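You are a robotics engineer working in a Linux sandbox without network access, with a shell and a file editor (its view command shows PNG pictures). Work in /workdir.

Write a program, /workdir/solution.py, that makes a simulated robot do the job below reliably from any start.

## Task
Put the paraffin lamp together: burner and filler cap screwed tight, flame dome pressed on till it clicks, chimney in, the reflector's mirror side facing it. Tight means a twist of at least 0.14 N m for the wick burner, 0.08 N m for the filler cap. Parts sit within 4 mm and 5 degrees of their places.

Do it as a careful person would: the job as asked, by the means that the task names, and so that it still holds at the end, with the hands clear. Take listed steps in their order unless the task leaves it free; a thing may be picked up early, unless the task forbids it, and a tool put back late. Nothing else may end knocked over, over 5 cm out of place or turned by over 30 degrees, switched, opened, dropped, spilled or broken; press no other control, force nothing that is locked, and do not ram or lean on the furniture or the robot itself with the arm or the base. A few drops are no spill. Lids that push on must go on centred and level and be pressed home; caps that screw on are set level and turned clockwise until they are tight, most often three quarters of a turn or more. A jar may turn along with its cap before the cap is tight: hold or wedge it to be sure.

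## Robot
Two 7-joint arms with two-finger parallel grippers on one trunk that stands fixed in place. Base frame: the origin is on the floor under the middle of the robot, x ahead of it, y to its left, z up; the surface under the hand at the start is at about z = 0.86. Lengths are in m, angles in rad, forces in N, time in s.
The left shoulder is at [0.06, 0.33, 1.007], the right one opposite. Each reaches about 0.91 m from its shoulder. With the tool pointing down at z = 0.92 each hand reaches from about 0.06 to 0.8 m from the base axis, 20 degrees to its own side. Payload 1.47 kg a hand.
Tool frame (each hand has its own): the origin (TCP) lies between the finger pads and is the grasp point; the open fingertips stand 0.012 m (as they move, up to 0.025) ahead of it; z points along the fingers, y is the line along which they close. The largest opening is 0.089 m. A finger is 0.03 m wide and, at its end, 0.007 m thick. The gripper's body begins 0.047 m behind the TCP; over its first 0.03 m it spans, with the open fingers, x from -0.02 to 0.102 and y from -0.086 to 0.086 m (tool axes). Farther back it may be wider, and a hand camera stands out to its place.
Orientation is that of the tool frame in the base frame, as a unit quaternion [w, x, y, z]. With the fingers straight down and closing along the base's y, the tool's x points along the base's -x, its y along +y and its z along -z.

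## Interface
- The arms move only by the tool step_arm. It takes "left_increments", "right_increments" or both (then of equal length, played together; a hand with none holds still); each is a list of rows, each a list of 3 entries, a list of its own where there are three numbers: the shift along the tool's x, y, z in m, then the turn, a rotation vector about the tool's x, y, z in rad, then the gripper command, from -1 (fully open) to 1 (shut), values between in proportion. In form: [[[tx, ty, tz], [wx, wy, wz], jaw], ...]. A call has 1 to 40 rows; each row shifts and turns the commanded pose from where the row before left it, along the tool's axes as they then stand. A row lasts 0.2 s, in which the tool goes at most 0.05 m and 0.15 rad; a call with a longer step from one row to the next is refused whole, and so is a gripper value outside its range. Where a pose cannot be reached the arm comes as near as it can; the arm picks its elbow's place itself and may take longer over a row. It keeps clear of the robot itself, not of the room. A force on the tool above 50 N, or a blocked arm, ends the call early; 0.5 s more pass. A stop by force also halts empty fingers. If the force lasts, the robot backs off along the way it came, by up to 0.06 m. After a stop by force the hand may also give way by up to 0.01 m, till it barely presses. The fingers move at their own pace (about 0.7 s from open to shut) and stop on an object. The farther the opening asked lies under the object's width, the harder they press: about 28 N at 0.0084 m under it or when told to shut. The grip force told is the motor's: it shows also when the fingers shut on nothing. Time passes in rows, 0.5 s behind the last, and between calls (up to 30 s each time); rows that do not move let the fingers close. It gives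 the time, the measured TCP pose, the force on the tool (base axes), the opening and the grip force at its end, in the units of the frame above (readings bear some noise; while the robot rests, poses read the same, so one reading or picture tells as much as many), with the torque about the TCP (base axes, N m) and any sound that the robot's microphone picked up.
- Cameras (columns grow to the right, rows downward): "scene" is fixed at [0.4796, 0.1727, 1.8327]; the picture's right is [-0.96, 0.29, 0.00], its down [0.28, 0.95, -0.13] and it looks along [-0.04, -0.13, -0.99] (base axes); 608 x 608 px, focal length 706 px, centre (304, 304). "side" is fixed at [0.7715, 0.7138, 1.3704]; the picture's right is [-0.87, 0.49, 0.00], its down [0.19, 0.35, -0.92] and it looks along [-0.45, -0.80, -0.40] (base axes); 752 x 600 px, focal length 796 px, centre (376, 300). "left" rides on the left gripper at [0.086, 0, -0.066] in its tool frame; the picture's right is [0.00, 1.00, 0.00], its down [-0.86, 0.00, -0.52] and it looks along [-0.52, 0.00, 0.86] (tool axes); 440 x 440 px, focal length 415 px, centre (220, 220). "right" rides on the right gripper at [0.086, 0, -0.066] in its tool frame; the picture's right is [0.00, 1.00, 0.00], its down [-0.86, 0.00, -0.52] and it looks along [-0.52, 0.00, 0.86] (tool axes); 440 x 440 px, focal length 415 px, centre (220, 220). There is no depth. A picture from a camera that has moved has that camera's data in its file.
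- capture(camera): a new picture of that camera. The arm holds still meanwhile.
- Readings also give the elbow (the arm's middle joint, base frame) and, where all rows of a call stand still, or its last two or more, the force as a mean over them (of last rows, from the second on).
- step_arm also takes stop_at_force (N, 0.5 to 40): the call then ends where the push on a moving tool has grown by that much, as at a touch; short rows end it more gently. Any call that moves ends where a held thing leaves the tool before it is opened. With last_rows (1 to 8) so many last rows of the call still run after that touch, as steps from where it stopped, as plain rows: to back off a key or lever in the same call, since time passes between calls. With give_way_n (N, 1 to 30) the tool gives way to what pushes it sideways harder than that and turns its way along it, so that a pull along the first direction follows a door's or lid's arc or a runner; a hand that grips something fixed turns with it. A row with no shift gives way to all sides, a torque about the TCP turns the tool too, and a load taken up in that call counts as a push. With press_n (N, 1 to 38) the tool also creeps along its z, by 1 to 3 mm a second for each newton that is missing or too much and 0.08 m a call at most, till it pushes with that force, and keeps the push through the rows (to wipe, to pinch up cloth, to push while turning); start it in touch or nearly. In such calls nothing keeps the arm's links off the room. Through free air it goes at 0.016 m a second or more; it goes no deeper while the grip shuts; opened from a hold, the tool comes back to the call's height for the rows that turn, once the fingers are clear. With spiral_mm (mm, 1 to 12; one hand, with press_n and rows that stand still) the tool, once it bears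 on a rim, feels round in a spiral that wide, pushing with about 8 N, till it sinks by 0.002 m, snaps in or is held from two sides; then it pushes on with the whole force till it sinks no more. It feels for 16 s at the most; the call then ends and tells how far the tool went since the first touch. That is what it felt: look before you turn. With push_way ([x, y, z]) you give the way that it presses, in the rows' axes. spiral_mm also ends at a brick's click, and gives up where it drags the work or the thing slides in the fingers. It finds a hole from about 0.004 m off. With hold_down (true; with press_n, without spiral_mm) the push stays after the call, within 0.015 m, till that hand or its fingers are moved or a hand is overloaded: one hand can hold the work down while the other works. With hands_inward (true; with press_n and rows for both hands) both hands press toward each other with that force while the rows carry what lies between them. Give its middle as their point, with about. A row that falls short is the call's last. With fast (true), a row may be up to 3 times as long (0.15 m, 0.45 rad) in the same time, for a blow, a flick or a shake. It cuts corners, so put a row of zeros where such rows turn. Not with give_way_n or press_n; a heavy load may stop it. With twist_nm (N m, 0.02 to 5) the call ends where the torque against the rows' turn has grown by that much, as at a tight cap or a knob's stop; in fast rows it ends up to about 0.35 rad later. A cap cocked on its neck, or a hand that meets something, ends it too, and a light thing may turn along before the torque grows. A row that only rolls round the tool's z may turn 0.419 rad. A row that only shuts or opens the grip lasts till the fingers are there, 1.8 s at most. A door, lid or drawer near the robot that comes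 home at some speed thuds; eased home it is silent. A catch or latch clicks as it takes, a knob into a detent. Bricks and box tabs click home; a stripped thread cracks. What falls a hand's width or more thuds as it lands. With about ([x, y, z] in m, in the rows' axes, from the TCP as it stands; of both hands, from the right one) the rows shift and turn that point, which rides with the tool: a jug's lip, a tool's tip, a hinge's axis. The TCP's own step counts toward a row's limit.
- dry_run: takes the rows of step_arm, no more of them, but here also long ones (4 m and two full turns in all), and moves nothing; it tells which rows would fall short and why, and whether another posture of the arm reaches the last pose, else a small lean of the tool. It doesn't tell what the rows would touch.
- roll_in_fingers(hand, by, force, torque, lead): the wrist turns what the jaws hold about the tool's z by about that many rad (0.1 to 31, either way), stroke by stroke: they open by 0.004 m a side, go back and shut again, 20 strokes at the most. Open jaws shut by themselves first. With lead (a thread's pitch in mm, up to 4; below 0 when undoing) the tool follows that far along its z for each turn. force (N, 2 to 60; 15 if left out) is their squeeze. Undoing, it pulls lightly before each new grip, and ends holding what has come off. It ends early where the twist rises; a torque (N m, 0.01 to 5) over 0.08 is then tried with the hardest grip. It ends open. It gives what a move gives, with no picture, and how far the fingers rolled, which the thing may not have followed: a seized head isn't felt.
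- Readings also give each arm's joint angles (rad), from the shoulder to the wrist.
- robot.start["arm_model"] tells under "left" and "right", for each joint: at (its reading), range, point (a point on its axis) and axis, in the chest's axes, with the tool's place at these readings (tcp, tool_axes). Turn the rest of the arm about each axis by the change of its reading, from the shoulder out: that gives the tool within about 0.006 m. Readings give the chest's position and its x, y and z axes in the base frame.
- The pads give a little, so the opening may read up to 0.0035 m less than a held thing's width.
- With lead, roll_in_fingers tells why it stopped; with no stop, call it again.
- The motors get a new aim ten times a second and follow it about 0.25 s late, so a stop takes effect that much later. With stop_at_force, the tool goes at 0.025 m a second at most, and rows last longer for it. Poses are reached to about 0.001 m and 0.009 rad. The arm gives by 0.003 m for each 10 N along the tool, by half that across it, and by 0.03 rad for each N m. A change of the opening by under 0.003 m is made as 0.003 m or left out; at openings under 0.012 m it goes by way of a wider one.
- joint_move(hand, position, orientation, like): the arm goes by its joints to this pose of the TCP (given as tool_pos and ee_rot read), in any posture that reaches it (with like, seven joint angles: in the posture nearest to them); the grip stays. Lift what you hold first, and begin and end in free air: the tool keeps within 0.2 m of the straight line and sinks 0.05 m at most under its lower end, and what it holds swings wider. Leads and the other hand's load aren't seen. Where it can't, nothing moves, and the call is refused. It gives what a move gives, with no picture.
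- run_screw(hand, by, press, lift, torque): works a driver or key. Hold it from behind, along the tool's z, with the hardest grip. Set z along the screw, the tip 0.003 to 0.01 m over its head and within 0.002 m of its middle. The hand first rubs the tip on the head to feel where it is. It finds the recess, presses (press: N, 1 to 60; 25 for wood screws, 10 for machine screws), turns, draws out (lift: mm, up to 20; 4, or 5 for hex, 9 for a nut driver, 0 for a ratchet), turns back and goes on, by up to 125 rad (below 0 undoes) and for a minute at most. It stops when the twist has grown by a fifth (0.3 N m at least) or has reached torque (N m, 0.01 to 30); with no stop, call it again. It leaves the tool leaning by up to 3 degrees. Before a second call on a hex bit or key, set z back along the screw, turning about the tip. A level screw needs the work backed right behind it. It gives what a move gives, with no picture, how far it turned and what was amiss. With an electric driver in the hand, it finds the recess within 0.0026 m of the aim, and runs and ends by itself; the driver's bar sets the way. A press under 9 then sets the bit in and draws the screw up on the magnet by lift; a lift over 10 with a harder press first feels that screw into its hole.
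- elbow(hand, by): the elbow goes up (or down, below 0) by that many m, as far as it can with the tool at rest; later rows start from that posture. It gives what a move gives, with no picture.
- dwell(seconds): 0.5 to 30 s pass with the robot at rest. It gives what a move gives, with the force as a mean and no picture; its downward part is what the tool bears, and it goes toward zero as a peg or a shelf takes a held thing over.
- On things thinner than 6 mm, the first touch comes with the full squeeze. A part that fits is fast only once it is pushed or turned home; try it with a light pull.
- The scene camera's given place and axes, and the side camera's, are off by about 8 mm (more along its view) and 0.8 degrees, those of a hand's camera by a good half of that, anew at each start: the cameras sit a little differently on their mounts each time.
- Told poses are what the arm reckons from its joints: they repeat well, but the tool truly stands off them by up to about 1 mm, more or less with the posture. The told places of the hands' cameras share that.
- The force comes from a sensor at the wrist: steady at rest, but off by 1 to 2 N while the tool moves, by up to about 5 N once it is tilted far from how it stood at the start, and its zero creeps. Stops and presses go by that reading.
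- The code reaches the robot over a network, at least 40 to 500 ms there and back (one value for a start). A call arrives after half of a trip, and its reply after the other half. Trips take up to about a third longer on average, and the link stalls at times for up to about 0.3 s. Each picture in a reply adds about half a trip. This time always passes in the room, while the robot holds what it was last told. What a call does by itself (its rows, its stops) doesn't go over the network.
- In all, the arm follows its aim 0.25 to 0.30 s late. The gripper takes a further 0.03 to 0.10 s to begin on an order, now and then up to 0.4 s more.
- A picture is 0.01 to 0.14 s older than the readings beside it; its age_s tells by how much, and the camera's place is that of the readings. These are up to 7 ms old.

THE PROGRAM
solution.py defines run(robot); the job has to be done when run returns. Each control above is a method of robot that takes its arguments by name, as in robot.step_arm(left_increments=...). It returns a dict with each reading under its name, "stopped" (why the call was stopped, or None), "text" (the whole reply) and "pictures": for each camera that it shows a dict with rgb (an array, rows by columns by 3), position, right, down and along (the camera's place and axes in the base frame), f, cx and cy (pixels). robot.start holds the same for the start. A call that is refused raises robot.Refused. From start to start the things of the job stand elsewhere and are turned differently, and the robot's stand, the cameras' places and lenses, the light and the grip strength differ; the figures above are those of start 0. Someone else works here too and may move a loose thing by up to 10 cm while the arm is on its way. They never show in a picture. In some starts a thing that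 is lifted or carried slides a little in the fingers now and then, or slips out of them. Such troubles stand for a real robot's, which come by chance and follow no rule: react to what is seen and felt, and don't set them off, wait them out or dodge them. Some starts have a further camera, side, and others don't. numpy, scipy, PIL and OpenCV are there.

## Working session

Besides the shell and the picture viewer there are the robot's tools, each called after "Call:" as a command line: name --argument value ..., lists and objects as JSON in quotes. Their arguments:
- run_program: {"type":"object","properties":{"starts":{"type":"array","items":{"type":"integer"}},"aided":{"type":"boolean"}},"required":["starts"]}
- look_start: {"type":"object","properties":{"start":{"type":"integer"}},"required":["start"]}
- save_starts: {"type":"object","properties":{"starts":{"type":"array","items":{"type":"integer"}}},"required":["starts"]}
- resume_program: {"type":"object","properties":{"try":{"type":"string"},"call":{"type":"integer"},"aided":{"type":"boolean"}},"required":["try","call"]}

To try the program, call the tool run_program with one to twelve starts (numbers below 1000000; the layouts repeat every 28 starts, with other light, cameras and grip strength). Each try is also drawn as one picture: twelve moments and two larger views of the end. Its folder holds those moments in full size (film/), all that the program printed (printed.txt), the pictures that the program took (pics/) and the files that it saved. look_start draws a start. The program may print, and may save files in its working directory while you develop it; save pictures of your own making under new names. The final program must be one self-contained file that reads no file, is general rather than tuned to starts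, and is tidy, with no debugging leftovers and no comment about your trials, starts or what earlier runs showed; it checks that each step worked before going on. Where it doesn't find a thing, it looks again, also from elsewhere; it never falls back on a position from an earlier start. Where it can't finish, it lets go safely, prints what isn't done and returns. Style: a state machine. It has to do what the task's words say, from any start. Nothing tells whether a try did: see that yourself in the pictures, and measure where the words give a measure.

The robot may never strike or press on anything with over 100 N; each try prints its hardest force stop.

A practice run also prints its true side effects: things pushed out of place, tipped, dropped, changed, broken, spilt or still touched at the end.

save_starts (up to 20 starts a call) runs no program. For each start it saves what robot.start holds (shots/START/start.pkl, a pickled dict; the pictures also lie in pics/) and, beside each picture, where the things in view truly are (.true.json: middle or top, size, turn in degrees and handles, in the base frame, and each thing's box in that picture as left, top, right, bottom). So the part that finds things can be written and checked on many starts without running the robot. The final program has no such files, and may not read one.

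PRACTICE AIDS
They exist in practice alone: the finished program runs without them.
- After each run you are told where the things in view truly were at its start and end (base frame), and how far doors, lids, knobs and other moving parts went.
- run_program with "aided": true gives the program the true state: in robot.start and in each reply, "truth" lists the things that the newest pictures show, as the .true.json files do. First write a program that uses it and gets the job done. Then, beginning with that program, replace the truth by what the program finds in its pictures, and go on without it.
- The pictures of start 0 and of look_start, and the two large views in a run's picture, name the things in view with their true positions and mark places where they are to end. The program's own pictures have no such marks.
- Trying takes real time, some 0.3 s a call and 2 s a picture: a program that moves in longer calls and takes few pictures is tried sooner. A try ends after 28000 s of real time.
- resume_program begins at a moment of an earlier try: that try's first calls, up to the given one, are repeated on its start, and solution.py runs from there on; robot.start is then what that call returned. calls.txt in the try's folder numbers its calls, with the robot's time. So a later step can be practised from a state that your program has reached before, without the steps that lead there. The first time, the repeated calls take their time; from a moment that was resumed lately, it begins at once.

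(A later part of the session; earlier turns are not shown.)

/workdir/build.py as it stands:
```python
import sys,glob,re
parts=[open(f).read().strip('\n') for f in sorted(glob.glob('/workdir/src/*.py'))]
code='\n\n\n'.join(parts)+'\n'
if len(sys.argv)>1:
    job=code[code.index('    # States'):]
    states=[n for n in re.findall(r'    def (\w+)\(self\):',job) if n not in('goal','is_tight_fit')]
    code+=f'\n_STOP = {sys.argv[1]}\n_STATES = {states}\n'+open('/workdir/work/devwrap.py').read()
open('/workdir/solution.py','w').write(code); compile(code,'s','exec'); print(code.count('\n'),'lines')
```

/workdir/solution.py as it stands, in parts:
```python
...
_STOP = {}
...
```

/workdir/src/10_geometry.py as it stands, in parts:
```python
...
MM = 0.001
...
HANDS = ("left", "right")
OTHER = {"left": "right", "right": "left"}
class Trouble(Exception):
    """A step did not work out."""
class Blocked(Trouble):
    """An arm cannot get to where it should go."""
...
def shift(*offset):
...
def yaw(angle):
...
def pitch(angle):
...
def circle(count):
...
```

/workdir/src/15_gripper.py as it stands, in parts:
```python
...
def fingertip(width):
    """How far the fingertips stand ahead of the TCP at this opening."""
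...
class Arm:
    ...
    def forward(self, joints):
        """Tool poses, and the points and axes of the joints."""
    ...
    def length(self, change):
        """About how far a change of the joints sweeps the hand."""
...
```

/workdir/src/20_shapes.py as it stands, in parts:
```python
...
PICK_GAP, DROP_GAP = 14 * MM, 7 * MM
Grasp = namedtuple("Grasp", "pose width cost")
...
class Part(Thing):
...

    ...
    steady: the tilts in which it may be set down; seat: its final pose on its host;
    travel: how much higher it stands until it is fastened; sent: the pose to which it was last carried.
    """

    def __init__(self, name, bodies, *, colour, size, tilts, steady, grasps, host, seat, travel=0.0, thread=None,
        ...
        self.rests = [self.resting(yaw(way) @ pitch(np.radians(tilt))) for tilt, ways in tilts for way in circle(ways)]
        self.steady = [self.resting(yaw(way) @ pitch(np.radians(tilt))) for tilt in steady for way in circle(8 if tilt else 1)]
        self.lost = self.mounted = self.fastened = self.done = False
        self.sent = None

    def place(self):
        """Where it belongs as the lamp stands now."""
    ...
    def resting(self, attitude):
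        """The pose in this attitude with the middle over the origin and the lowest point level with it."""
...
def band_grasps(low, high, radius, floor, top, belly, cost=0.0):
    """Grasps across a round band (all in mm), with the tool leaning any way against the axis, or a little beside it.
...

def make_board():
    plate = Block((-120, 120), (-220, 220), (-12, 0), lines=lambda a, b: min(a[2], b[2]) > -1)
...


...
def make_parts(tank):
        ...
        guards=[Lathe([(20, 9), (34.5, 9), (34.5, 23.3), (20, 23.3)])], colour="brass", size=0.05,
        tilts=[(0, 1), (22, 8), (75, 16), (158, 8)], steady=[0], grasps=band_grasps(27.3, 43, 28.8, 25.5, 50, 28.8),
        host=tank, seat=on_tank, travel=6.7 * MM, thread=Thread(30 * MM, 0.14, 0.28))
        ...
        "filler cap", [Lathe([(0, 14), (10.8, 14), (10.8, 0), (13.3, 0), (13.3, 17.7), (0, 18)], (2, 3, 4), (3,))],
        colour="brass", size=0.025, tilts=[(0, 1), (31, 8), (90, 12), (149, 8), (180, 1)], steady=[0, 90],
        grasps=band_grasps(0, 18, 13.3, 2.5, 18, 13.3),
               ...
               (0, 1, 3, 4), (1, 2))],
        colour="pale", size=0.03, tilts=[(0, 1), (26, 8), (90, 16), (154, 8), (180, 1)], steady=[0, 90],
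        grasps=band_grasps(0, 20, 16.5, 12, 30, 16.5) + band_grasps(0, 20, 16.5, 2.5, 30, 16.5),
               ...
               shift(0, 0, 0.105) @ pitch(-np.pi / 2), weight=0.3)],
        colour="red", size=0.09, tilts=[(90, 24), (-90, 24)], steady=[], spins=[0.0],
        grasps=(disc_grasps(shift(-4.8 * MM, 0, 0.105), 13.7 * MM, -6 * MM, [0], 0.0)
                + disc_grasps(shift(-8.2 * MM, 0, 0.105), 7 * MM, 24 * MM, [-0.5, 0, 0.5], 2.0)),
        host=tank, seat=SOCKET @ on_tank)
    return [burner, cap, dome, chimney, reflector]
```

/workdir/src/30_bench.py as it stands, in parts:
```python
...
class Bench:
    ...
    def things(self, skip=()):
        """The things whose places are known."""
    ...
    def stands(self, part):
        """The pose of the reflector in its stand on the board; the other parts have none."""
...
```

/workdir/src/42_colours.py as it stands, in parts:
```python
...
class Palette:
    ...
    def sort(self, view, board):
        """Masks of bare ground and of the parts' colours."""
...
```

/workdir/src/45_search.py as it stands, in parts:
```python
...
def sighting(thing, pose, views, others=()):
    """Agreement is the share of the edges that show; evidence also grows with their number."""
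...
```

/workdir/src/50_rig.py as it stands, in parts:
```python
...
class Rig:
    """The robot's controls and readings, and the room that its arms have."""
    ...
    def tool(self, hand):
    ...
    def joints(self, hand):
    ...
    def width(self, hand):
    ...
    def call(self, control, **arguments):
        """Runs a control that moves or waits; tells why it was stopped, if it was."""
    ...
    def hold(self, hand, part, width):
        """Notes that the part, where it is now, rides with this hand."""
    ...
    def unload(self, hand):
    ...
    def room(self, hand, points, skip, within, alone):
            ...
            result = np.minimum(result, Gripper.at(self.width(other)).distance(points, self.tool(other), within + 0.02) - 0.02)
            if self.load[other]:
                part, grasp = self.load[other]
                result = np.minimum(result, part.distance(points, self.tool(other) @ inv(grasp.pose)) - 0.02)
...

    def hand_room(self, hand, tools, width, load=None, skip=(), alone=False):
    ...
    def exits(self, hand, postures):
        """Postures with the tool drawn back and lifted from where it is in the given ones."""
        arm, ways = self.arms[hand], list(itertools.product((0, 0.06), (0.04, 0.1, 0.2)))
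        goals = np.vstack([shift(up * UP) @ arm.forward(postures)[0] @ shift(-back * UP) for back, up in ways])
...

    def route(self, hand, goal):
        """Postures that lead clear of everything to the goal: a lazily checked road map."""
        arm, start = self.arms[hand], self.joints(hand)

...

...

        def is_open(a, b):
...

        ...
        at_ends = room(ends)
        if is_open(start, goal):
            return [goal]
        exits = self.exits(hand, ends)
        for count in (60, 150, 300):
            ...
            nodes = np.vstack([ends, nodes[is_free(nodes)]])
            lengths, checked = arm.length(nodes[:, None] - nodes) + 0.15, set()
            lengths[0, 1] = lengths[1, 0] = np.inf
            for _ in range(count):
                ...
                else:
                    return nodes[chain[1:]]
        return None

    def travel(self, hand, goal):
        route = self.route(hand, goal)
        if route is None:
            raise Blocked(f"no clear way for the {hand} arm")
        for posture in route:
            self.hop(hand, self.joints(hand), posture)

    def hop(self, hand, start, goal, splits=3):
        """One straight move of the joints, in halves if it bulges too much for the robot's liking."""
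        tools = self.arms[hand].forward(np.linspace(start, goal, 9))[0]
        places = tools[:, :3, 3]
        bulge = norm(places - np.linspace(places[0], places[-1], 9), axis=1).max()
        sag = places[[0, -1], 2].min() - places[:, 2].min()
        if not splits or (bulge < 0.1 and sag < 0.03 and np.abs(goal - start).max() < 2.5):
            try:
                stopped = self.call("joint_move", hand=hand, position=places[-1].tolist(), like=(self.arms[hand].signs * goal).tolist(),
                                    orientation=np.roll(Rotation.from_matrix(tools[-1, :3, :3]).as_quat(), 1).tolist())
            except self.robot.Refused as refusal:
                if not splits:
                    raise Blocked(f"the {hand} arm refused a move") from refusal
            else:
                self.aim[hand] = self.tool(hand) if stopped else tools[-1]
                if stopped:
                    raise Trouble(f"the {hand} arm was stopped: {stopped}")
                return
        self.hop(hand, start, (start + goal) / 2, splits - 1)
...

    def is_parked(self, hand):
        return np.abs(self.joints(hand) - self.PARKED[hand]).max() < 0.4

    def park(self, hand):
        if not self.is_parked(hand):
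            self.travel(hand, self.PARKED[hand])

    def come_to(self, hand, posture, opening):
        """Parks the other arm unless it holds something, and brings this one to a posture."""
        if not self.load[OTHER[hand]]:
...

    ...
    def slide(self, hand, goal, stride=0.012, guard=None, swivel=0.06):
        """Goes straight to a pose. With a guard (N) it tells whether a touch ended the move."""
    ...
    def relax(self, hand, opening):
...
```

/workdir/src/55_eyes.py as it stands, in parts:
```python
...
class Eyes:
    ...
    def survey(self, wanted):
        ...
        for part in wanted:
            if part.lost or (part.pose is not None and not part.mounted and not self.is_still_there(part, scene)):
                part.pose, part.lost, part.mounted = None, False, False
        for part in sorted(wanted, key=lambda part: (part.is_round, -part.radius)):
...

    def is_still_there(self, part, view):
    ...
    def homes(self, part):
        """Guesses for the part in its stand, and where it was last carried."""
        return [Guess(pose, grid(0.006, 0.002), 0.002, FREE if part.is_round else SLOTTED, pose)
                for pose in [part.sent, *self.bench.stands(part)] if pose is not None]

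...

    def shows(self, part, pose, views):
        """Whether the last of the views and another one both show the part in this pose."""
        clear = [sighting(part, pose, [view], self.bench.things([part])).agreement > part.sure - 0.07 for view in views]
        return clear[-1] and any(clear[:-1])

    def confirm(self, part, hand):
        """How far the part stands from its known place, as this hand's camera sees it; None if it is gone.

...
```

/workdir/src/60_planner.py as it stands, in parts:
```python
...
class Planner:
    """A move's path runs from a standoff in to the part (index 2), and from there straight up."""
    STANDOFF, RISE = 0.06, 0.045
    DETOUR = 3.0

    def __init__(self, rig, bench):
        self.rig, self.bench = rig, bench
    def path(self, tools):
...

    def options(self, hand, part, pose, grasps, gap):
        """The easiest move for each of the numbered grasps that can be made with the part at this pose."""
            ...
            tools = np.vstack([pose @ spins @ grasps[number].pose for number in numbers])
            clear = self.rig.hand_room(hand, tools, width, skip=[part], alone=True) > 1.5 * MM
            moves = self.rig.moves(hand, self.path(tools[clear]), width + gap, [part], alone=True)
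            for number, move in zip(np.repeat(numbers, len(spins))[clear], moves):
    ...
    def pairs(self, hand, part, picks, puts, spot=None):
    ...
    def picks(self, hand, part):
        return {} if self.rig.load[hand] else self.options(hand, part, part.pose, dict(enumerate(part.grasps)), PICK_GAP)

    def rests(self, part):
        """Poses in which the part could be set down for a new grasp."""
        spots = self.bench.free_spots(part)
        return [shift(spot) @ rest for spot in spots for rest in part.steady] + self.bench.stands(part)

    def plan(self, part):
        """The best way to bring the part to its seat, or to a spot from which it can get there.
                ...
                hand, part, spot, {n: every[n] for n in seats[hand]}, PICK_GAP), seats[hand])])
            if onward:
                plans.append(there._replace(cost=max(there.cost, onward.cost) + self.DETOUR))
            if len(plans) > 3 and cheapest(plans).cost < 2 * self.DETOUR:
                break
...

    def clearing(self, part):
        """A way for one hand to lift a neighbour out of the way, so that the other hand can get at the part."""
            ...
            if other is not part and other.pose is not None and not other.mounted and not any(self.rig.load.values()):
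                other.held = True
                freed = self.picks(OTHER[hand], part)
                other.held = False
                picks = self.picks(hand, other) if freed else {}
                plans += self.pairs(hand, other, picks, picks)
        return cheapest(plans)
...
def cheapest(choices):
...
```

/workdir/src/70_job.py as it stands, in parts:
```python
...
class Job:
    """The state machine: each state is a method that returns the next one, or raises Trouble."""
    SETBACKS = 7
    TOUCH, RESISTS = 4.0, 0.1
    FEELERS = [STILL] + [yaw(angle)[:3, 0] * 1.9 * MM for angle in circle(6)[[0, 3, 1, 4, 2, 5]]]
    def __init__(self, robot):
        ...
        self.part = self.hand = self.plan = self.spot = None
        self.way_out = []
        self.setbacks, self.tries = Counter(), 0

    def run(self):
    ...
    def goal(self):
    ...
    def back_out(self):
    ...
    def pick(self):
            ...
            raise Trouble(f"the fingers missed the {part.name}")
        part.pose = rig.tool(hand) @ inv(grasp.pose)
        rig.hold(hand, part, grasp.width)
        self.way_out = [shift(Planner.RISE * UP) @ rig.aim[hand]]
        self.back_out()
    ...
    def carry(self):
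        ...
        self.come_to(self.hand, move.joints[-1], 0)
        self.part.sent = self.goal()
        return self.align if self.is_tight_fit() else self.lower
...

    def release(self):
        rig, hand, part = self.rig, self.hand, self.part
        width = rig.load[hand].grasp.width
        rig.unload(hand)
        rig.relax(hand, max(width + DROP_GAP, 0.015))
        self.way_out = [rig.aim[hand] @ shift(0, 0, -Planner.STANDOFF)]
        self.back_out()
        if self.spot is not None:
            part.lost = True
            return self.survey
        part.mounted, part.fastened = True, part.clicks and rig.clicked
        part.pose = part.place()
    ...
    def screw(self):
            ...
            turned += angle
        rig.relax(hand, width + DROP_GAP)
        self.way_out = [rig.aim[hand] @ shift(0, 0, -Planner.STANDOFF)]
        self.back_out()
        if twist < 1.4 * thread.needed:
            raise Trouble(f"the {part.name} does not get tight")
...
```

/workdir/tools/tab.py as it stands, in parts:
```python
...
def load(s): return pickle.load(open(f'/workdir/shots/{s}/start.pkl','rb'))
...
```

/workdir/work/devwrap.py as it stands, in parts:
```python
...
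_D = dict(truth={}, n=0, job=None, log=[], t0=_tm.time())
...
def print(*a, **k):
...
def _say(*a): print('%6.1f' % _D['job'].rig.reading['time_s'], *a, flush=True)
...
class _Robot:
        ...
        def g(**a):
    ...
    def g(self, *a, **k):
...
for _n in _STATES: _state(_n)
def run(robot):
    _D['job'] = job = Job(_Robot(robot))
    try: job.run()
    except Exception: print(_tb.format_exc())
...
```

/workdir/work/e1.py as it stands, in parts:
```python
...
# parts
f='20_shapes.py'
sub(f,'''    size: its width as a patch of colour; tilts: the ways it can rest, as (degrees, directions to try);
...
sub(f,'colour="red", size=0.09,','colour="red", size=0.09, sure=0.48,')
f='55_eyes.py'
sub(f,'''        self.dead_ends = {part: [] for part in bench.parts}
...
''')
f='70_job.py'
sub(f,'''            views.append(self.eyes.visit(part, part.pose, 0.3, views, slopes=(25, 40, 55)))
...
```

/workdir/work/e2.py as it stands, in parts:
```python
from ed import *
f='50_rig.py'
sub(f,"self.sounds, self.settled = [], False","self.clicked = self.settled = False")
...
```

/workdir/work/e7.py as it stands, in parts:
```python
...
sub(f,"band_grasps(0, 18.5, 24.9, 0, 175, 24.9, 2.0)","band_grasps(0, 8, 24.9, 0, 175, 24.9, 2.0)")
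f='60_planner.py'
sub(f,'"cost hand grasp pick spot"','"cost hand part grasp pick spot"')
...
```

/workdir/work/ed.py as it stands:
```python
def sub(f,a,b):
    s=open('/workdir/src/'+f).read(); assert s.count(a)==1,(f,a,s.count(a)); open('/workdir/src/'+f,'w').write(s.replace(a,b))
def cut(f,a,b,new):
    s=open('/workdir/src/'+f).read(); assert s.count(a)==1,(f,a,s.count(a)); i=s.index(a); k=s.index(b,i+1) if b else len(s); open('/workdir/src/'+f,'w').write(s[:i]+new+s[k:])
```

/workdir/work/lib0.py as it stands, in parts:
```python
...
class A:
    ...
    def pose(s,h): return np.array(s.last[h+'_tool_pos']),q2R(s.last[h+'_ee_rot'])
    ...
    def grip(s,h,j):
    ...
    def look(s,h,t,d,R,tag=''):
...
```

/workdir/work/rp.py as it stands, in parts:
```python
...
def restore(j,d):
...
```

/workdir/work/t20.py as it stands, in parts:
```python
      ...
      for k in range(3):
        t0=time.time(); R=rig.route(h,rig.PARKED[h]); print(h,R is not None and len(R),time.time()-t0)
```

```bash
cd /workdir/work; export OMP_NUM_THREADS=1; cat > /tmp/e.py <<'E'
import sys; sys.path.insert(0,'/workdir/work')
from ed import *
f='50_rig.py'
sub(f,"(0, 0.06), (0.04, 0.1, 0.2)))","(0, 0.06), (0.025, 0.06, 0.1, 0.2)))")
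sub(f,'''        """Postures that lead clear of everything to the goal: a lazily checked road map."""''','''        """Postures that lead clear of everything to the goal: a lazily checked road map. A load is kept low."""''')
sub(f,"def route(self, hand, goal):","def route(self, hand, goal, direct):")
sub(f,"        if is_open(start, goal):\n","        if direct and is_open(start, goal):\n")
sub(f,"exits = self.exits(hand, ends)","exits = self.exits(hand, np.linspace(start, goal, 4))")
sub(f,'''            lengths, checked = arm.length(nodes[:, None] - nodes) + 0.15, set()
''','''            heights = arm.forward(nodes)[0][:, 2, 3] * bool(self.load[hand])
            climbs = 5 * np.maximum(heights - heights[:2].max(), 0)
            lengths, checked = arm.length(nodes[:, None] - nodes) + climbs[:, None] + climbs + 0.15, set()
''')
sub(f,'''                    return nodes[chain[1:]]
        return None
''','''                    return nodes[chain[1:]]
        raise Blocked(f"no clear way for the {hand} arm")
''')
cut(f,"    def travel(self, hand, goal):","    def is_parked",'''    def travel(self, hand, goal):
        """Goes to a posture; where the robot refuses a stretch, another way is sought."""
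        for direct in (True, False, False):
            if all(self.hop(hand, self.joints(hand), posture) for posture in self.route(hand, goal, direct)):
                return
        raise Blocked(f"the {hand} arm refused a move")

    def hop(self, hand, start, goal, splits=3):
        """One straight move of the joints, in halves if it bulges too much; tells whether the robot made it."""
        arm, middle = self.arms[hand], (start + goal) / 2
        tools = arm.forward(np.linspace(start, goal, 9))[0]
        places, orientation = tools[:, :3, 3], np.roll(Rotation.from_matrix(tools[-1, :3, :3]).as_quat(), 1)
        bulge = norm(places - np.linspace(places[0], places[-1], 9), axis=1).max()
        sag = places[[0, -1], 2].min() - places[:, 2].min()
        if not splits or (bulge < 0.1 and sag < 0.03 and np.abs(goal - start).max() < 2.5):
            with contextlib.suppress(self.robot.Refused):
                stopped = self.call("joint_move", hand=hand, position=places[-1].tolist(),
                                    orientation=orientation.tolist(), like=(arm.signs * goal).tolist())
                self.aim[hand] = self.tool(hand) if stopped else tools[-1]
                if stopped:
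                    raise Trouble(f"the {hand} arm was stopped: {stopped}")
                return True
        return splits > 0 and self.hop(hand, start, middle, splits - 1) and self.hop(hand, middle, goal, splits - 1)

''')
sub(f,'''        if not self.is_parked(hand):
            self.travel(hand, self.PARKED[hand])
''','''        """Takes an arm out of the way; if the other one hems it in, that one goes first."""
        if self.is_parked(hand):
            return
        try:
            self.travel(hand, self.PARKED[hand])
        except Blocked:
            for each in (OTHER[hand], hand):
                self.travel(each, self.PARKED[each])
''')
f='60_planner.py'
sub(f,'''                other.held = True
                freed = self.picks(OTHER[hand], part)
                other.held = False
                picks = self.picks(hand, other) if freed else {}
''','''                other.held = True
                freed = set(self.picks(OTHER[hand], part))
                other.held = False
                picks = self.picks(hand, other) if freed and freed - set(self.picks(OTHER[hand], part)) else {}
''')
sub(f,'''            if onward:
                plans.append(there._replace(cost=max(there.cost, onward.cost) + self.DETOUR))
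''','''            if there:
                rest = onward.cost if onward else there.cost + 10 * self.DETOUR + self.rig.random.uniform(0, self.DETOUR)
                plans.append(there._replace(cost=max(there.cost, rest) + self.DETOUR))
''')
f='20_shapes.py'
sub(f,"(158, 8)], steady=[0], grasps=band_grasps(27.3, 43, 28.8, 25.5, 50, 28.8),","(158, 8)], steady=[0, 75], grasps=band_grasps(27.3, 43, 28.8, 25.5, 50, 28.8),")
sub(f,"sent: the pose to which it was last carried.","hint: where to look first when it is missing.")
sub(f,"self.sent = None","self.hint = None")
sub('70_job.py',"self.part.sent","self.part.hint")
f='55_eyes.py'
sub(f,"[part.sent,","[part.hint,")
sub(f,"in its stand, and where it was last carried.","in its stand, and where it was last seen or carried.")
sub(f,'''            if part.lost or (part.pose is not None and not part.mounted and not self.is_still_there(part, scene)):
''','''            if not (part.lost or part.mounted or part.pose is None or self.is_still_there(part, scene)):
                part.hint, part.lost = part.pose, True
            if part.lost:
''')
cut(f,"    def shows(self","    def confirm",'''    def shows(self, part, pose, views):
        """Whether the last view shows the part in this pose, and two more views speak for it than against it."""
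        shares = np.array([sighting(part, pose, [view], self.bench.things([part])).agreement for view in views])
        clear = shares > part.sure - 0.07
        return clear[-1] and clear.sum() - (shares < part.sure / 2).sum() >= 2

''')
E
python /tmp/e.py; cd ..; python build.py "{}"; cd work; sed -i 's/rig.route(h,rig.PARKED\[h\])/rig.route(h,rig.PARKED[h],True)/' t20.py; cat > t21.py <<'E'
from t17 import *
for a in sys.argv[1:]:
    r,n,k=a.split(':'); j=job(r); restore(j,pickle.load(open(rundir(r)+'/state%04d.pkl'%int(n),'rb'))); print(a); trial(j,j.bench.parts[int(k)])
E
python t21.py 017_18:159:0 017_18:205:0 017_18:83:3; cat fake.py | head -80
```

```text
2009 lines
017_18:159:0
    wick burner NO PLAN 3.7
224
right 40 lean -150 w 58 z [ 0.37  0.7  -0.61] y [ 0.88 -0.47  0.  ] room [25. 19.  5. 16. 39.] [1, 1, 1, 1, 1] [80. 63. 47. 65. 93.]
right 41 lean -150 w 58 z [ 0.37  0.7  -0.61] y [ 0.88 -0.47  0.  ] room [25. 19. 10. 25. 42.] [1, 1, 1, 1, 1] [80. 63. 56. 74. 93.]
right 41 lean -150 w 58 z [ 0.48  0.62 -0.62] y [ 0.74 -0.67 -0.1 ] room [15.  5.  7. 25. 45.] [1, 1, 1, 1, 1] [76. 66. 48. 68. 87.]
right 41 lean -150 w 58 z [ 0.25  0.75 -0.62] y [ 0.97 -0.24  0.1 ] room [33. 25.  5. 18. 34.] [1, 1, 1, 1, 1] [ 83.  74.  66.  83. 101.]
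right 40 lean -150 w 58 z [ 0.48  0.62 -0.62] y [ 0.74 -0.67 -0.1 ] room [15.  5.  3. 25. 39.] [1, 1, 1, 1, 1] [76. 56. 39. 68. 87.]
right 41 lean -150 w 58 z [ 0.56  0.53 -0.64] y [ 0.55 -0.82 -0.19] room [15. 11.  3. 25. 45.] [1, 1, 1, 1, 1] [83. 64. 46. 66. 95.]
017_18:205:0
    wick burner NO PLAN 3.8
226
right 40 lean -150 w 58 z [ 0.37  0.7  -0.61] y [ 0.88 -0.47  0.  ] room [27. 19.  5. 16. 39.] [1, 1, 1, 1, 1] [90. 68. 49. 66. 94.]
right 41 lean -150 w 58 z [ 0.37  0.7  -0.61] y [ 0.88 -0.47  0.  ] room [30. 19. 10. 25. 42.] [1, 1, 1, 1, 1] [90. 68. 58. 76. 94.]
right 41 lean -150 w 58 z [ 0.48  0.62 -0.62] y [ 0.74 -0.67 -0.1 ] room [15.  5.  7. 25. 45.] [1, 1, 1, 1, 1] [80. 67. 48. 68. 87.]
right 41 lean -150 w 58 z [ 0.25  0.75 -0.62] y [ 0.97 -0.24  0.1 ] room [33. 25.  5. 18. 34.] [1, 1, 1, 1, 1] [ 93.  87.  70.  86. 103.]
right 40 lean -150 w 58 z [ 0.48  0.62 -0.62] y [ 0.74 -0.67 -0.1 ] room [15.  5.  3. 25. 39.] [1, 1, 1, 1, 1] [80. 58. 39. 68. 87.]
right 41 lean -150 w 58 z [ 0.56  0.53 -0.64] y [ 0.55 -0.82 -0.19] room [15. 11.  3. 25. 45.] [1, 1, 1, 1, 1] [85. 64. 46. 66. 95.]
017_18:83:3
    chimney trust 1 left cost 35.8 (1.9 0.2) z [ 0.47  0.3  -0.83] at [0.79  0.306 0.897] w 0.059 [0.52 0.46 0.9 ] 0.6 s
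    chimney trust 1 left cost 34.3 (0.2 0.2) z [-0.11 -0.11 -0.99] at [0.485 0.425 0.899] w 0.059 [0.42 0.4  0.9 ] 4.6 s
    chimney trust 1 left cost 34.2 (0.4 0.2) z [-0.29 -0.29 -0.91] at [0.387 0.367 0.898] w 0.059 [0.46 0.48 0.9 ] 4.1 s
from dev import *
exec(src())
np.set_printoptions(precision=3,suppress=True,linewidth=200)
class Fake:
    class Refused(Exception): pass
    def __init__(s,st):
        s.start=load(st); s.r=dict(s.start); s.arms={h:Arm(s.start['arm_model'][h],np.array(s.start['chest position'])) for h in HANDS}; s.n=0
    def put(s,h,q):
        a=s.arms[h]; T=a.forward(q)[0][0]; s.r=dict(s.r); s.r[h+'_joint angles']=(q*a.signs).tolist(); s.r[h+'_tool_pos']=T[:3,3].tolist(); s.r[h+'_ee_rot']=np.roll(Rotation.from_matrix(T[:3,:3]).as_quat(),1).tolist(); return s.r
    def joint_move(s,hand,position,orientation,like):
        s.n+=1; return s.put(hand,s.arms[hand].signs*like)
    def dwell(s,seconds): return s.r
    def step_arm(s,**k):
        for h in HANDS:
            if h+'_increments' in k: s.r[h+'_gripper_width']=(1-k[h+'_increments'][-1][2])/2*OPENING
        return s.r
    def capture(s,camera):
        p=dict(s.start['pictures'][camera])
        if camera in HANDS:
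            T=lambda r:shift(r[camera+'_tool_pos'])@turn(Rotation.from_quat(np.roll(r[camera+'_ee_rot'],-1)).as_rotvec())
            M=T(s.r)@inv(T(s.start)); p['position']=carry(M,np.array(p['position']))[0]
            for k in('right','down','along'): p[k]=M[:3,:3]@p[k]
        return dict(pictures={camera:p})
if __name__=='__main__':
  for st in (6,):
    f=Fake(st); j=Job(f); t0=time.time(); j.park(); print('parked',f.n,time.time()-t0)
    j.eyes.find_tank(); b=j.bench; print(b.tank.pose[:3,3],b.board.pose[:3,3],time.time()-t0)
    for h in HANDS:
        V=[]
        for k in range(4):
            t0=time.time(); n=f.n; V.append(j.eyes.visit(b.tank,b.tank.pose,.32,V,[h],(45,60,80))); v=V[-1]
            print(h,f.n-n,v.pose[:3,2],v.pose[:3,1],norm(v.eye-b.tank.centre()).round(2),j.rig.joints(h),round(time.time()-t0,1))
```

```bash
cd /workdir/work; export OMP_NUM_THREADS=1; cat > /tmp/e.py <<'E'
import sys; sys.path.insert(0,'/workdir/work')
from ed import *
f='20_shapes.py'
sub(f,"(158, 8)], steady=[0, 75], grasps=band_grasps(27.3, 43, 28.8, 25.5, 50, 28.8),","(158, 8)], steady=[0, 75, 158],\n        grasps=band_grasps(27.3, 43, 28.8, 25.5, 50, 28.8),")
sub(f,"(149, 8), (180, 1)], steady=[0, 90],","(149, 8), (180, 1)], steady=[0, 90, 180],")
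sub(f,"(154, 8), (180, 1)], steady=[0, 90],","(154, 8), (180, 1)], steady=[0, 90, 180],")
sub(f,'''        self.steady = [self.resting(yaw(way) @ pitch(np.radians(tilt))) for tilt in steady for way in circle(8 if tilt else 1)]
''','''        self.steady = [self.resting(yaw(way) @ pitch(np.radians(tilt)))
                       for tilt in steady for way in circle(8 if tilt % 180 else 1)]
''')
sub(f,'''def make_board():''','''def stem_grasps(width, heights, cost):
    """Grasps on the edges of a flat stem, from its front and its back, with the tips at or beyond its middle."""
    return [Grasp(shift(0, 0, height) @ pitch(side) @ yaw(flip) @ shift(0, 0, beyond - fingertip(width)),
                  width, cost - 100 * beyond - 20 * height)
            for height in heights for side in (-np.pi / 2, np.pi / 2) for flip in (0, np.pi)
            for beyond in np.array([-0.7, 0.3, 2, 4, 8]) * MM]


def make_board():''')
sub(f,"[-0.5, 0, 0.5], 2.0)),","[-0.5, 0, 0.5], 2.0)\n                + stem_grasps(19.6 * MM, (0.015, 0.035, 0.07, 0.1), 4.0)),")
f='60_planner.py'
sub(f,"    DETOUR = 3.0\n","    DETOUR = 3.0\n    MEETING = shift(0.38, 0, 1.0)\n")
sub(f,"def options(self, hand, part, pose, grasps, gap):","def options(self, hand, part, pose, grasps, gap, alone=True):")
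sub(f,"clear = self.rig.hand_room(hand, tools, width, skip=[part], alone=True)","clear = self.rig.hand_room(hand, tools, width, skip=[part], alone=alone)")
sub(f,"width + gap, [part], alone=True)","width + gap, [part], alone)")
sub(f,'''        return {} if self.rig.load[hand] else self.options(hand, part, part.pose, dict(enumerate(part.grasps)), PICK_GAP)
''','''        grasps = {} if self.rig.load[hand] else dict(enumerate(part.grasps))
        return self.options(hand, part, part.pose, grasps, PICK_GAP, alone=not part.held)
''')
cut(f,"    def plan(self, part):","    def clearing",'''    def meetings(self, part):
        """Poses in which one hand could offer the reflector to the other."""
        return [] if part.is_round or part.held else [shift(0, y, 0) @ self.MEETING @ yaw(way)
                                                      for y in (0, -0.15, 0.15) for way in circle(8)]

    def plan(self, part):
        """The best way to bring the part to its seat, or to a spot from which it can get there, or else just nearer.

        The seat takes both hands, one of them to look.
        """
        every, picks = dict(enumerate(part.grasps)), {hand: self.picks(hand, part) for hand in HANDS}
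        if not any(picks.values()):
            return None
        seats = {hand: self.options(hand, part, part.place(), every, DROP_GAP) for hand in HANDS}
        plans = [plan for hand in HANDS if part.held or not self.rig.load[OTHER[hand]]
                 for plan in self.pairs(hand, part, picks[hand], seats[hand])]
        if cheapest(plans) and cheapest(plans).cost < 2 * self.DETOUR:
            return cheapest(plans)
        for spot in self.rests(part) + self.meetings(part):
            there = cheapest([plan for hand in HANDS for plan in self.pairs(hand, part, picks[hand], self.options(
                hand, part, spot, {n: every[n] for n in picks[hand]}, DROP_GAP), spot)])
            if there:
                onward = cheapest([plan for hand in HANDS for plan in self.pairs(hand, part, self.options(
                    hand, part, spot, {n: every[n] for n in seats[hand]}, PICK_GAP), seats[hand])])
                rest = onward.cost if onward else there.cost + 10 * self.DETOUR
                plans.append(there._replace(cost=max(there.cost, rest) + self.DETOUR))
            if len(plans) > 3 and cheapest(plans).cost < 2 * self.DETOUR:
                break
        return cheapest(plans)

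''')
f='50_rig.py'
sub(f,"            if self.load[other]:\n","            if self.load[other] and self.load[other].part not in skip:\n")
f='70_job.py'
sub(f,"    SETBACKS = 7\n","    SETBACKS = 9\n")
sub(f,'''    def come_to(self, hand, posture, opening):
''','''    def leave(self, hand):
        """Opens the fingers a little and draws the hand back."""
        rig = self.rig
        if rig.load[hand]:
            rig.unload(hand)
        rig.relax(hand, max(rig.width(hand) + DROP_GAP + 0.5 * MM, 0.015))
        rig.slide(hand, rig.aim[hand] @ shift(0, 0, -Planner.STANDOFF))

    def come_to(self, hand, posture, opening):
''')
sub(f,'''        part.pose = rig.tool(hand) @ inv(grasp.pose)
        rig.hold(hand, part, grasp.width)
        self.way_out''','''        if part.held:
            self.leave(OTHER[hand])
        part.pose = rig.tool(hand) @ inv(grasp.pose)
        rig.hold(hand, part, grasp.width)
        self.way_out''')
sub(f,'''        self.part.hint = self.goal()
''','''        if self.goal()[2, 3] >= Planner.MEETING[2, 3]:
            return self.choose
        self.part.hint = self.goal()
''')
cut(f,"    def release(self):","        part.mounted, part.fastened = True, part.clicks",'''    def release(self):
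        """Lets go. A stop at a spot counts as a setback, so that a part is not moved about for ever."""
        rig, part, self.way_out = self.rig, self.part, []
        self.leave(self.hand)
        if self.spot is not None:
            part.lost = True
            self.setbacks[part] += 1
            return self.survey
''')
sub(f,'''        rig.relax(hand, width + DROP_GAP)
        self.way_out = [rig.aim[hand] @ shift(0, 0, -Planner.STANDOFF)]
        self.back_out()
''','''        self.way_out = []
        self.leave(hand)
''')
E
python /tmp/e.py; cd ..; python build.py "{}"; cd work; python t21.py 017_18:205:0; cat > t22.py <<'E'
from t17 import *
r='017_19'; j=job(r); restore(j,pickle.load(open(rundir(r)+'/state0448.pkl','rb'))); b=j.bench; b.wary=False; p=b.parts[-1]; print([(t.name,t.done) for t in b.parts], len(p.grasps), b.tank.pose[:3,3],p.pose[:3,3])
print([((g.pose[:3,3]*1000).round(0).tolist()) for g in p.grasps if g.width>0.019][::2])
rng=np.random.default_rng(0)
for k in range(8):
    pl=b.stands(p)[0][:3,3]+[-0.09,0.0,0] if k%2 else b.stands(p)[0][:3,3]+[-0.1,0.17,-0.012]
    p.pose=shift(pl)@p.rests[rng.integers(48)]; t0=time.time(); P=j.planner.plan(p)
    print(p.pose[:3,0].round(1),P and (P.hand,round(P.cost,1),(P.grasp.pose[:3,3]*1000).round(0),P.spot is not None and (P.spot[:3,3].round(2),(P.spot@P.grasp.pose)[:3,2].round(1),(P.spot@P.grasp.pose)[:3,0].round(1))),round(time.time()-t0,1))
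E
python t22.py
```

```text
2036 lines
017_18:205:0
    wick burner trust 0.5 right cost 35.9 (1.9 0.7) z [ 0.25  0.75 -0.62] at [ 0.815 -0.245  0.894] w 0.058 [0.36 0.21 0.91] 2.9 s
    wick burner trust 1 right cost 4.6 (0.7 0.4) z [ 0.    0.62 -0.79] at [0.36  0.194 0.893] w 0.058 [0.34 0.06 0.88] 2.7 s
    wick burner trust 1 right cost 1.0 (0.2 0.6) z [ 0.18 -0.18 -0.97] at [0.306 0.094 0.902] w 0.058  1.9 s
[('wick burner', True), ('filler cap', True), ('flame dome', True), ('chimney', True), ('reflector', True)] 104 [ 0.5474 -0.0245  0.872 ] [ 0.6089 -0.0258  0.9259]
[[26.0, 0.0, 15.0], [23.0, 0.0, 15.0], [17.0, 0.0, 15.0], [25.0, 0.0, 15.0], [21.0, 0.0, 15.0], [-26.0, 0.0, 15.0], [-23.0, 0.0, 15.0], [-17.0, 0.0, 15.0], [-25.0, 0.0, 15.0], [-21.0, 0.0, 15.0], [26.0, 0.0, 35.0], [23.0, 0.0, 35.0], [17.0, 0.0, 35.0], [25.0, 0.0, 35.0], [21.0, 0.0, 35.0], [-26.0, 0.0, 35.0], [-23.0, 0.0, 35.0], [-17.0, 0.0, 35.0], [-25.0, 0.0, 35.0], [-21.0, 0.0, 35.0], [26.0, 0.0, 70.0], [23.0, 0.0, 70.0], [25.0, 0.0, 70.0], [26.0, 0.0, 100.0], [23.0, 0.0, 100.0], [25.0, 0.0, 100.0]]
[-0. -0.  1.] ('left', np.float64(5.8), array([ 25.,   0., 100.]), (array([0.38, 0.  , 1.  ]), array([-0.7, -0.7,  0. ]), array([-0., -0., -1.]))) 1.1
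[0. 0. 1.] ('left', np.float64(5.6), array([ 23.,   0., 100.]), (array([0.38, 0.  , 1.  ]), array([-0.7, -0.7,  0. ]), array([-0., -0., -1.]))) 1.4
[0. 0. 1.] ('left', np.float64(5.6), array([ 23.,   0., 100.]), (array([0.38, 0.  , 1.  ]), array([-0.7, -0.7,  0. ]), array([-0., -0., -1.]))) 0.7
[-0.  0. -1.] ('left', np.float64(7.9), array([-26.,   0.,  35.]), (array([0.38, 0.  , 1.  ]), array([-0.7, -0.7,  0. ]), array([-0., -0., -1.]))) 0.6
[-0. -0. -1.] None 0.0
[ 0.  0. -1.] ('left', np.float64(8.0), array([-26.,   0.,  35.]), (array([0.38, 0.  , 1.  ]), array([-0.7, -0.7,  0. ]), array([0., 0., 1.]))) 1.1
[ 0.  0. -1.] ('left', np.float64(8.1), array([-26.,   0.,  35.]), (array([0.38, 0.  , 1.  ]), array([-0.7, -0.7,  0. ]), array([0., 0., 1.]))) 0.7
[ 0.  0. -1.] ('left', np.float64(8.0), array([-26.,   0.,  35.]), (array([0.38, 0.  , 1.  ]), array([-0.7, -0.7,  0. ]), array([0., 0., 1.]))) 1.2
```

```bash
cd /workdir/work; export OMP_NUM_THREADS=1; cat > /tmp/e.py <<'E'
import sys; sys.path.insert(0,'/workdir/work')
from ed import *
f='20_shapes.py'
sub(f,"[-0.7, 0.3, 2, 4, 8]","[-0.6, 0.3, 1.2, 2, 4, 8]")
sub(f,"steady=[], spins","steady=[90, -90], spins")
f='60_planner.py'
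sub(f,"[shift(spot) @ rest for spot in spots for rest in part.steady] + self.bench.stands(part)","self.bench.stands(part) + [shift(spot) @ rest for spot in spots for rest in part.steady]")
sub(f,"self.rests(part) + self.meetings(part)","self.meetings(part) + self.rests(part)")
s=open('/workdir/work/devwrap.py').read()
s=s.replace("def run(robot):\n    _D['job'] = job = Job(_Robot(robot))\n",'''_hop = Rig.hop
def _drop(self, hand, start, goal, splits=3):
    load = self.load[hand]
    if load and load.part.name in _STOP.get('drop', []) and _D['state'] == 'carry':
        _STOP['drop'].remove(load.part.name); _hop(self, hand, start, start + self.random.uniform(0.05, 0.7) * (goal - start))
        _say('  TEST: letting go at', self.tool(hand)[:3, 3]); self.grip(hand, self.width(hand) + 0.02); self.grip(hand, 0)
    return _hop(self, hand, start, goal, splits)
Rig.hop = _drop
def run(robot):
    _D['job'] = job = Job(_Robot(robot))
    job.bench.parts.sort(key=lambda p: p.name != _STOP.get('first'))
''')
open('/workdir/work/devwrap.py','w').write(s)
E
python /tmp/e.py; cd ..; python build.py "{'first':'reflector','drop':['reflector'],'choose':'wick burner'}"
```

```text
2045 lines
```

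Call:
run_program --starts '[23,24,25,26,32,33]' --aided true

```text
start 23: the program ran to its end; ended at 747 s after 322 calls; force stops 0; side effects: none; picture: runs/018_start23/film.png
truly, at the start (base frame, m): lamp chimney middle [0.5, 0.234, 0.954], turned 81.0 degrees; lamp reflector middle [0.645, 0.18, 0.95], turned -90.0 degrees; filler cap middle [0.587, 0.156, 0.881], turned -8.0 degrees; wick burner middle [0.646, -0.129, 0.898], turned 52.0 degrees; flame dome middle [0.69, 0.065, 0.887], turned 94.0 degrees; lamp tank middle [0.547, 0.025, 0.913], turned -90.0 degrees; lamp board middle [0.572, 0.025, 0.88], turned -90.0 degrees
truly, at the end (base frame, m): lamp chimney middle [0.49, 0.372, 0.887], turned -15.0 degrees; lamp reflector middle [0.346, 0.02, 0.867], turned -90.0 degrees; filler cap middle [0.582, 0.157, 0.881], turned -12.0 degrees; wick burner middle [0.646, -0.129, 0.898], turned 52.0 degrees; flame dome middle [0.69, 0.065, 0.887], turned 94.0 degrees
truly, parts that move: nut cracker lever turns from -75 (shut) to 4 (open) degrees: -75 at the start, -75 to -75 on the way, -75 at the end
Setback: the reflector slipped out.
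Setback: the hand met something on its way to the reflector.
Setback: the reflector has been moved.
Setback: the hand met something on its way to the reflector.
Setback: no hand can get at the reflector.
Setback: the fingers missed the reflector.
Setback: the fingers missed the reflector.
Setback: the fingers missed the reflector.

start 24: the program ran to its end; ended at 879 s after 361 calls; force stops 0; side effects: none; picture: runs/018_start24/film.png
truly, at the start (base frame, m): lamp chimney middle [0.311, 0.132, 0.886], turned -96.0 degrees; lamp reflector middle [0.645, 0.13, 0.95], turned -90.0 degrees; filler cap middle [0.65, -0.22, 0.881], turned -96.0 degrees; wick burner middle [0.551, 0.149, 0.898], turned -119.0 degrees; flame dome middle [0.558, -0.222, 0.887], turned -117.0 degrees; lamp tank middle [0.547, -0.025, 0.913], turned -90.0 degrees; lamp board middle [0.572, -0.025, 0.88], turned -90.0 degrees
truly, at the end (base frame, m): lamp chimney middle [0.311, 0.132, 0.886], turned -96.0 degrees; lamp reflector middle [0.714, 0.126, 0.873], turned -21.0 degrees; filler cap middle [0.65, -0.22, 0.881], turned -96.0 degrees; wick burner middle [0.551, 0.149, 0.898], turned -119.0 degrees; flame dome middle [0.558, -0.222, 0.887], turned -117.0 degrees; lamp tank middle [0.547, -0.024, 0.913], turned -90.0 degrees; lamp board middle [0.572, -0.025, 0.88], turned -90.0 degrees; orange half middle [0.752, 0.302, 0.891], turned -90.0 degrees; orange half middle [0.687, 0.34, 0.891], turned -90.0 degrees; tumbler middle [0.88, 0.15, 0.903], turned -90.0 degrees; round serving board middle [0.73, 0.34, 0.866], turned -90.0 degrees; nut cracker middle [0.87, 0.01, 0.897], turned -90.0 degrees; pecan middle [0.825, -0.075, 0.87], turned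 -10.0 degrees; orange half middle [0.752, 0.378, 0.891], turned -90.0 degrees; pecan middle [0.87, -0.075, 0.87], turned -10.0 degrees; pecan middle [0.825, -0.13, 0.87], turned -10.0 degrees
truly, parts that move: nut cracker lever turns from -75 (shut) to 4 (open) degrees: -75 at the start, -75 to -75 on the way, -75 at the end
Setback: the reflector is not to be made out in the fingers.
Setback: the reflector is not to be made out in the fingers.
Setback: the reflector is not to be made out in the fingers.
Setback: the reflector is not to be made out in the fingers.
Setback: the reflector is not to be made out in the fingers.
Setback: the reflector is not to be made out in the fingers.
Setback: the reflector is not to be made out in the fingers.
Setback: the reflector is not to be made out in the fingers.
Setback: the reflector is not to be made out in the fingers.
Setback: the reflector is not to be made out in the fingers.
Setback: no clear way for the right arm.
Setback: no clear way for the right arm.
Setback: no clear way for the right arm.
Setback: no clear way for the right arm.
Setback: no clear way for the right arm.
Setback: no clear way for the right arm.
Setback: no clear way for the right arm.
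Setback: no clear way for the right arm.
Setback: no clear way for the right arm.
Setback: no clear way for the right arm.
Setback: no clear way for the right arm.
Setback: no clear way for the right arm.
Setback: no clear way for the right arm.
Setback: no clear way for the right arm.
Setback: no clear way for the right arm.
Setback: no clear way for the right arm.
Setback: no clear way for the right arm.
Setback: no clear way for the right arm.
Setback: no clear way for the right arm.
Setback: no clear way for the right arm.
Setback: no clear way for the right arm.
Setback: no clear way for the right arm.
Not done: reflector, wick burner, filler cap, flame dome, chimney.

start 25: the program ran to its end; ended at 1176 s after 590 calls; force stops 0; side effects: lamp chimney is still touched; picture: runs/018_start25/film.png
truly, at the start (base frame, m): lamp chimney middle [0.479, 0.115, 0.954], turned 87.0 degrees; lamp reflector middle [0.595, 0.13, 0.95], turned -90.0 degrees; filler cap middle [0.594, -0.259, 0.875], turned 29.0 degrees; wick burner middle [0.378, -0.224, 0.892], turned 101.0 degrees; flame dome middle [0.622, -0.025, 0.887], turned 108.0 degrees; coffee caddy middle [0.565, 0.52, 0.903], turned -90.0 degrees; lamp tank middle [0.497, -0.025, 0.913], turned -90.0 degrees; orange half middle [0.637, 0.34, 0.891], turned -90.0 degrees; orange half middle [0.702, 0.378, 0.891], turned -90.0 degrees; lamp board middle [0.522, -0.025, 0.88], turned -90.0 degrees
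truly, at the end (base frame, m): lamp chimney middle [-0.023, 0.182, 0.766], turned 144.0 degrees; lamp reflector middle [0.229, -0.291, 0.867], turned 74.0 degrees; filler cap middle [0.595, -0.258, 0.875], turned 30.0 degrees; wick burner middle [0.378, -0.223, 0.892], turned 101.0 degrees; flame dome middle [0.622, -0.025, 0.887], turned 108.0 degrees; wiping cloth middle [0.493, -0.483, 0.863], its own corners [[0.415, -0.399, 0.866], [0.41, -0.556, 0.863], [0.567, -0.564, 0.865], [0.572, -0.406, 0.863]], 100% lying open; lamp tank middle [0.497, -0.025, 0.913], turned -90.0 degrees; lamp board middle [0.522, -0.025, 0.88], turned -90.0 degrees; mug middle [0.636, -0.447, 0.906], turned -70.0 degrees
truly, parts that move: nut cracker lever turns from -75 (shut) to 4 (open) degrees: -75 at the start, -75 to -75 on the way, -75 at the end; filter tap turns from 0 (shut) to 90 (open) degrees: 0 at the start, 0 to 0 on the way, 0 at the end; grind screw turns from 0 (shut) to 60 (open) degrees: 0 at the start, 0 to 0 on the way, 0 at the end; left table drawer slides from 0 (shut) to 312 (open) mm: 0 at the start, 0 to 0 on the way, 0 at the end; pressing cup slides from 0 (shut) to 82 (open) mm: -0 at the start, -0 to -0 on the way, -0 at the end; middle table drawer slides from 0 (shut) to 312 (open) mm: 0 at the start, 0 to 0 on the way, 0 at the end
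Setback: the reflector slipped out.
Setback: the chimney is not to be found.
Setback: no hand can get at the reflector.
Setback: the fingers missed the reflector.
Setback: no hand can get at the reflector.
Setback: no hand can get at the reflector.
Setback: no hand can get at the reflector.
Setback: the reflector slipped out.

start 26: the program ran to its end; ended at 558 s after 251 calls; force stops 0; side effects: none; picture: runs/018_start26/film.png
truly, at the start (base frame, m): lamp chimney middle [0.508, 0.289, 0.886], turned 178.0 degrees; lamp reflector middle [0.645, 0.08, 0.95], turned -90.0 degrees; filler cap middle [0.705, -0.107, 0.875], turned 155.0 degrees; wick burner middle [0.493, -0.267, 0.898], turned -103.0 degrees; flame dome middle [0.663, -0.257, 0.887], turned -89.0 degrees; lamp tank middle [0.547, -0.075, 0.913], turned -90.0 degrees; lamp board middle [0.572, -0.075, 0.88], turned -90.0 degrees
truly, at the end (base frame, m): lamp chimney middle [0.508, 0.289, 0.886], turned 178.0 degrees; lamp reflector middle [0.513, 0.054, 0.897], turned -31.0 degrees; filler cap middle [0.705, -0.107, 0.875], turned 155.0 degrees; wick burner middle [0.493, -0.267, 0.898], turned -103.0 degrees; flame dome middle [0.663, -0.257, 0.887], turned -89.0 degrees
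truly, parts that move: nut cracker lever turns from -75 (shut) to 4 (open) degrees: -75 at the start, -75 to -75 on the way, -75 at the end
Setback: the reflector slipped out.
Setback: no hand can get at the reflector.
Setback: no hand can get at the reflector.
Setback: no hand can get at the reflector.
Setback: no hand can get at the reflector.
Setback: no hand can get at the reflector.
Setback: no hand can get at the reflector.
Setback: no hand can get at the reflector.
Setback: no hand can get at the reflector.

start 32: the program ran to its end; ended at 1009 s after 520 calls; force stops 0; side effects: none; picture: runs/018_start32/film.png
truly, at the start (base frame, m): lamp chimney middle [0.459, -0.178, 0.954], turned -5.0 degrees; lamp reflector middle [0.645, 0.13, 0.95], turned -90.0 degrees; filler cap middle [0.485, 0.112, 0.881], turned -13.0 degrees; wick burner middle [0.716, -0.122, 0.892], turned -7.0 degrees; flame dome middle [0.708, -0.215, 0.881], turned 19.0 degrees; lamp tank middle [0.547, -0.025, 0.913], turned -90.0 degrees; lamp board middle [0.572, -0.025, 0.88], turned -90.0 degrees
truly, at the end (base frame, m): lamp chimney middle [0.459, -0.178, 0.954], turned -5.0 degrees; lamp reflector middle [0.303, -0.068, 0.867], turned -89.0 degrees; filler cap middle [0.473, 0.11, 0.881], turned -7.0 degrees; wick burner middle [0.716, -0.122, 0.892], turned -7.0 degrees; flame dome middle [0.708, -0.215, 0.881], turned 19.0 degrees
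truly, parts that move: nut cracker lever turns from -75 (shut) to 4 (open) degrees: -75 at the start, -75 to -75 on the way, -75 at the end; pressing cup slides from 0 (shut) to 82 (open) mm: -0 at the start, -0 to -0 on the way, -0 at the end; citrus press lever turns from 0 (shut) to 100 (open) degrees: -0 at the start, -0 to -0 on the way, -0 at the end; filter tap turns from 0 (shut) to 90 (open) degrees: 0 at the start, 0 to 0 on the way, 0 at the end; grind screw turns from 0 (shut) to 60 (open) degrees: 0 at the start, 0 to 0 on the way, 0 at the end; middle table drawer slides from 0 (shut) to 312 (open) mm: 0 at the start, 0 to 0 on the way, 0 at the end; right table drawer slides from 0 (shut) to 312 (open) mm: 0 at the start, 0 to 0 on the way, 0 at the end; soda maker head turns from 0 (shut) to 80 (open) degrees: 80 at the start, 80 to 80 on the way, 80 at the end
Setback: the reflector slipped out.
Setback: the filler cap is not to be found.
Setback: no hand can get at the reflector.
Setback: no hand can get at the reflector.
Setback: the fingers missed the reflector.
Setback: the fingers missed the reflector.
Setback: the fingers missed the reflector.
Setback: the fingers missed the reflector.

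start 33: the program ran to its end; ended at 578 s after 322 calls; force stops 0; side effects: none; picture: runs/018_start33/film.png
truly, at the start (base frame, m): lamp chimney middle [0.499, 0.42, 0.887], turned -168.0 degrees; lamp reflector middle [0.595, 0.23, 0.95], turned -90.0 degrees; filler cap middle [0.655, 0.061, 0.875], turned -110.0 degrees; wick burner middle [0.607, -0.06, 0.898], turned -124.0 degrees; flame dome middle [0.573, -0.144, 0.887], turned 0.0 degrees; lamp tank middle [0.497, 0.075, 0.913], turned -90.0 degrees; lamp board middle [0.522, 0.075, 0.88], turned -90.0 degrees
truly, at the end (base frame, m): lamp chimney middle [0.499, 0.42, 0.887], turned -168.0 degrees; lamp reflector middle [0.355, 0.269, 0.868], turned -139.0 degrees; filler cap middle [0.654, 0.061, 0.875], turned -110.0 degrees; wick burner middle [0.607, -0.06, 0.898], turned -124.0 degrees; flame dome middle [0.573, -0.144, 0.887], turned 0.0 degrees
truly, parts that move: nut cracker lever turns from -75 (shut) to 4 (open) degrees: -75 at the start, -75 to -74.9 on the way, -74.9 at the end; pressing cup slides from 0 (shut) to 82 (open) mm: -0 at the start, -0 to -0 on the way, -0 at the end; grind screw turns from 0 (shut) to 60 (open) degrees: 0 at the start, 0 to 0 on the way, 0 at the end; filter tap turns from 0 (shut) to 90 (open) degrees: 0 at the start, 0 to 0 on the way, 0 at the end
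Setback: the reflector slipped out.
Setback: the reflector is not to be found.
Setback: no hand can get at the reflector.
Setback: no hand can get at the reflector.
Setback: no hand can get at the reflector.
Setback: no hand can get at the reflector.
Setback: no hand can get at the reflector.
Setback: no hand can get at the reflector.
Setback: no hand can get at the reflector.
```

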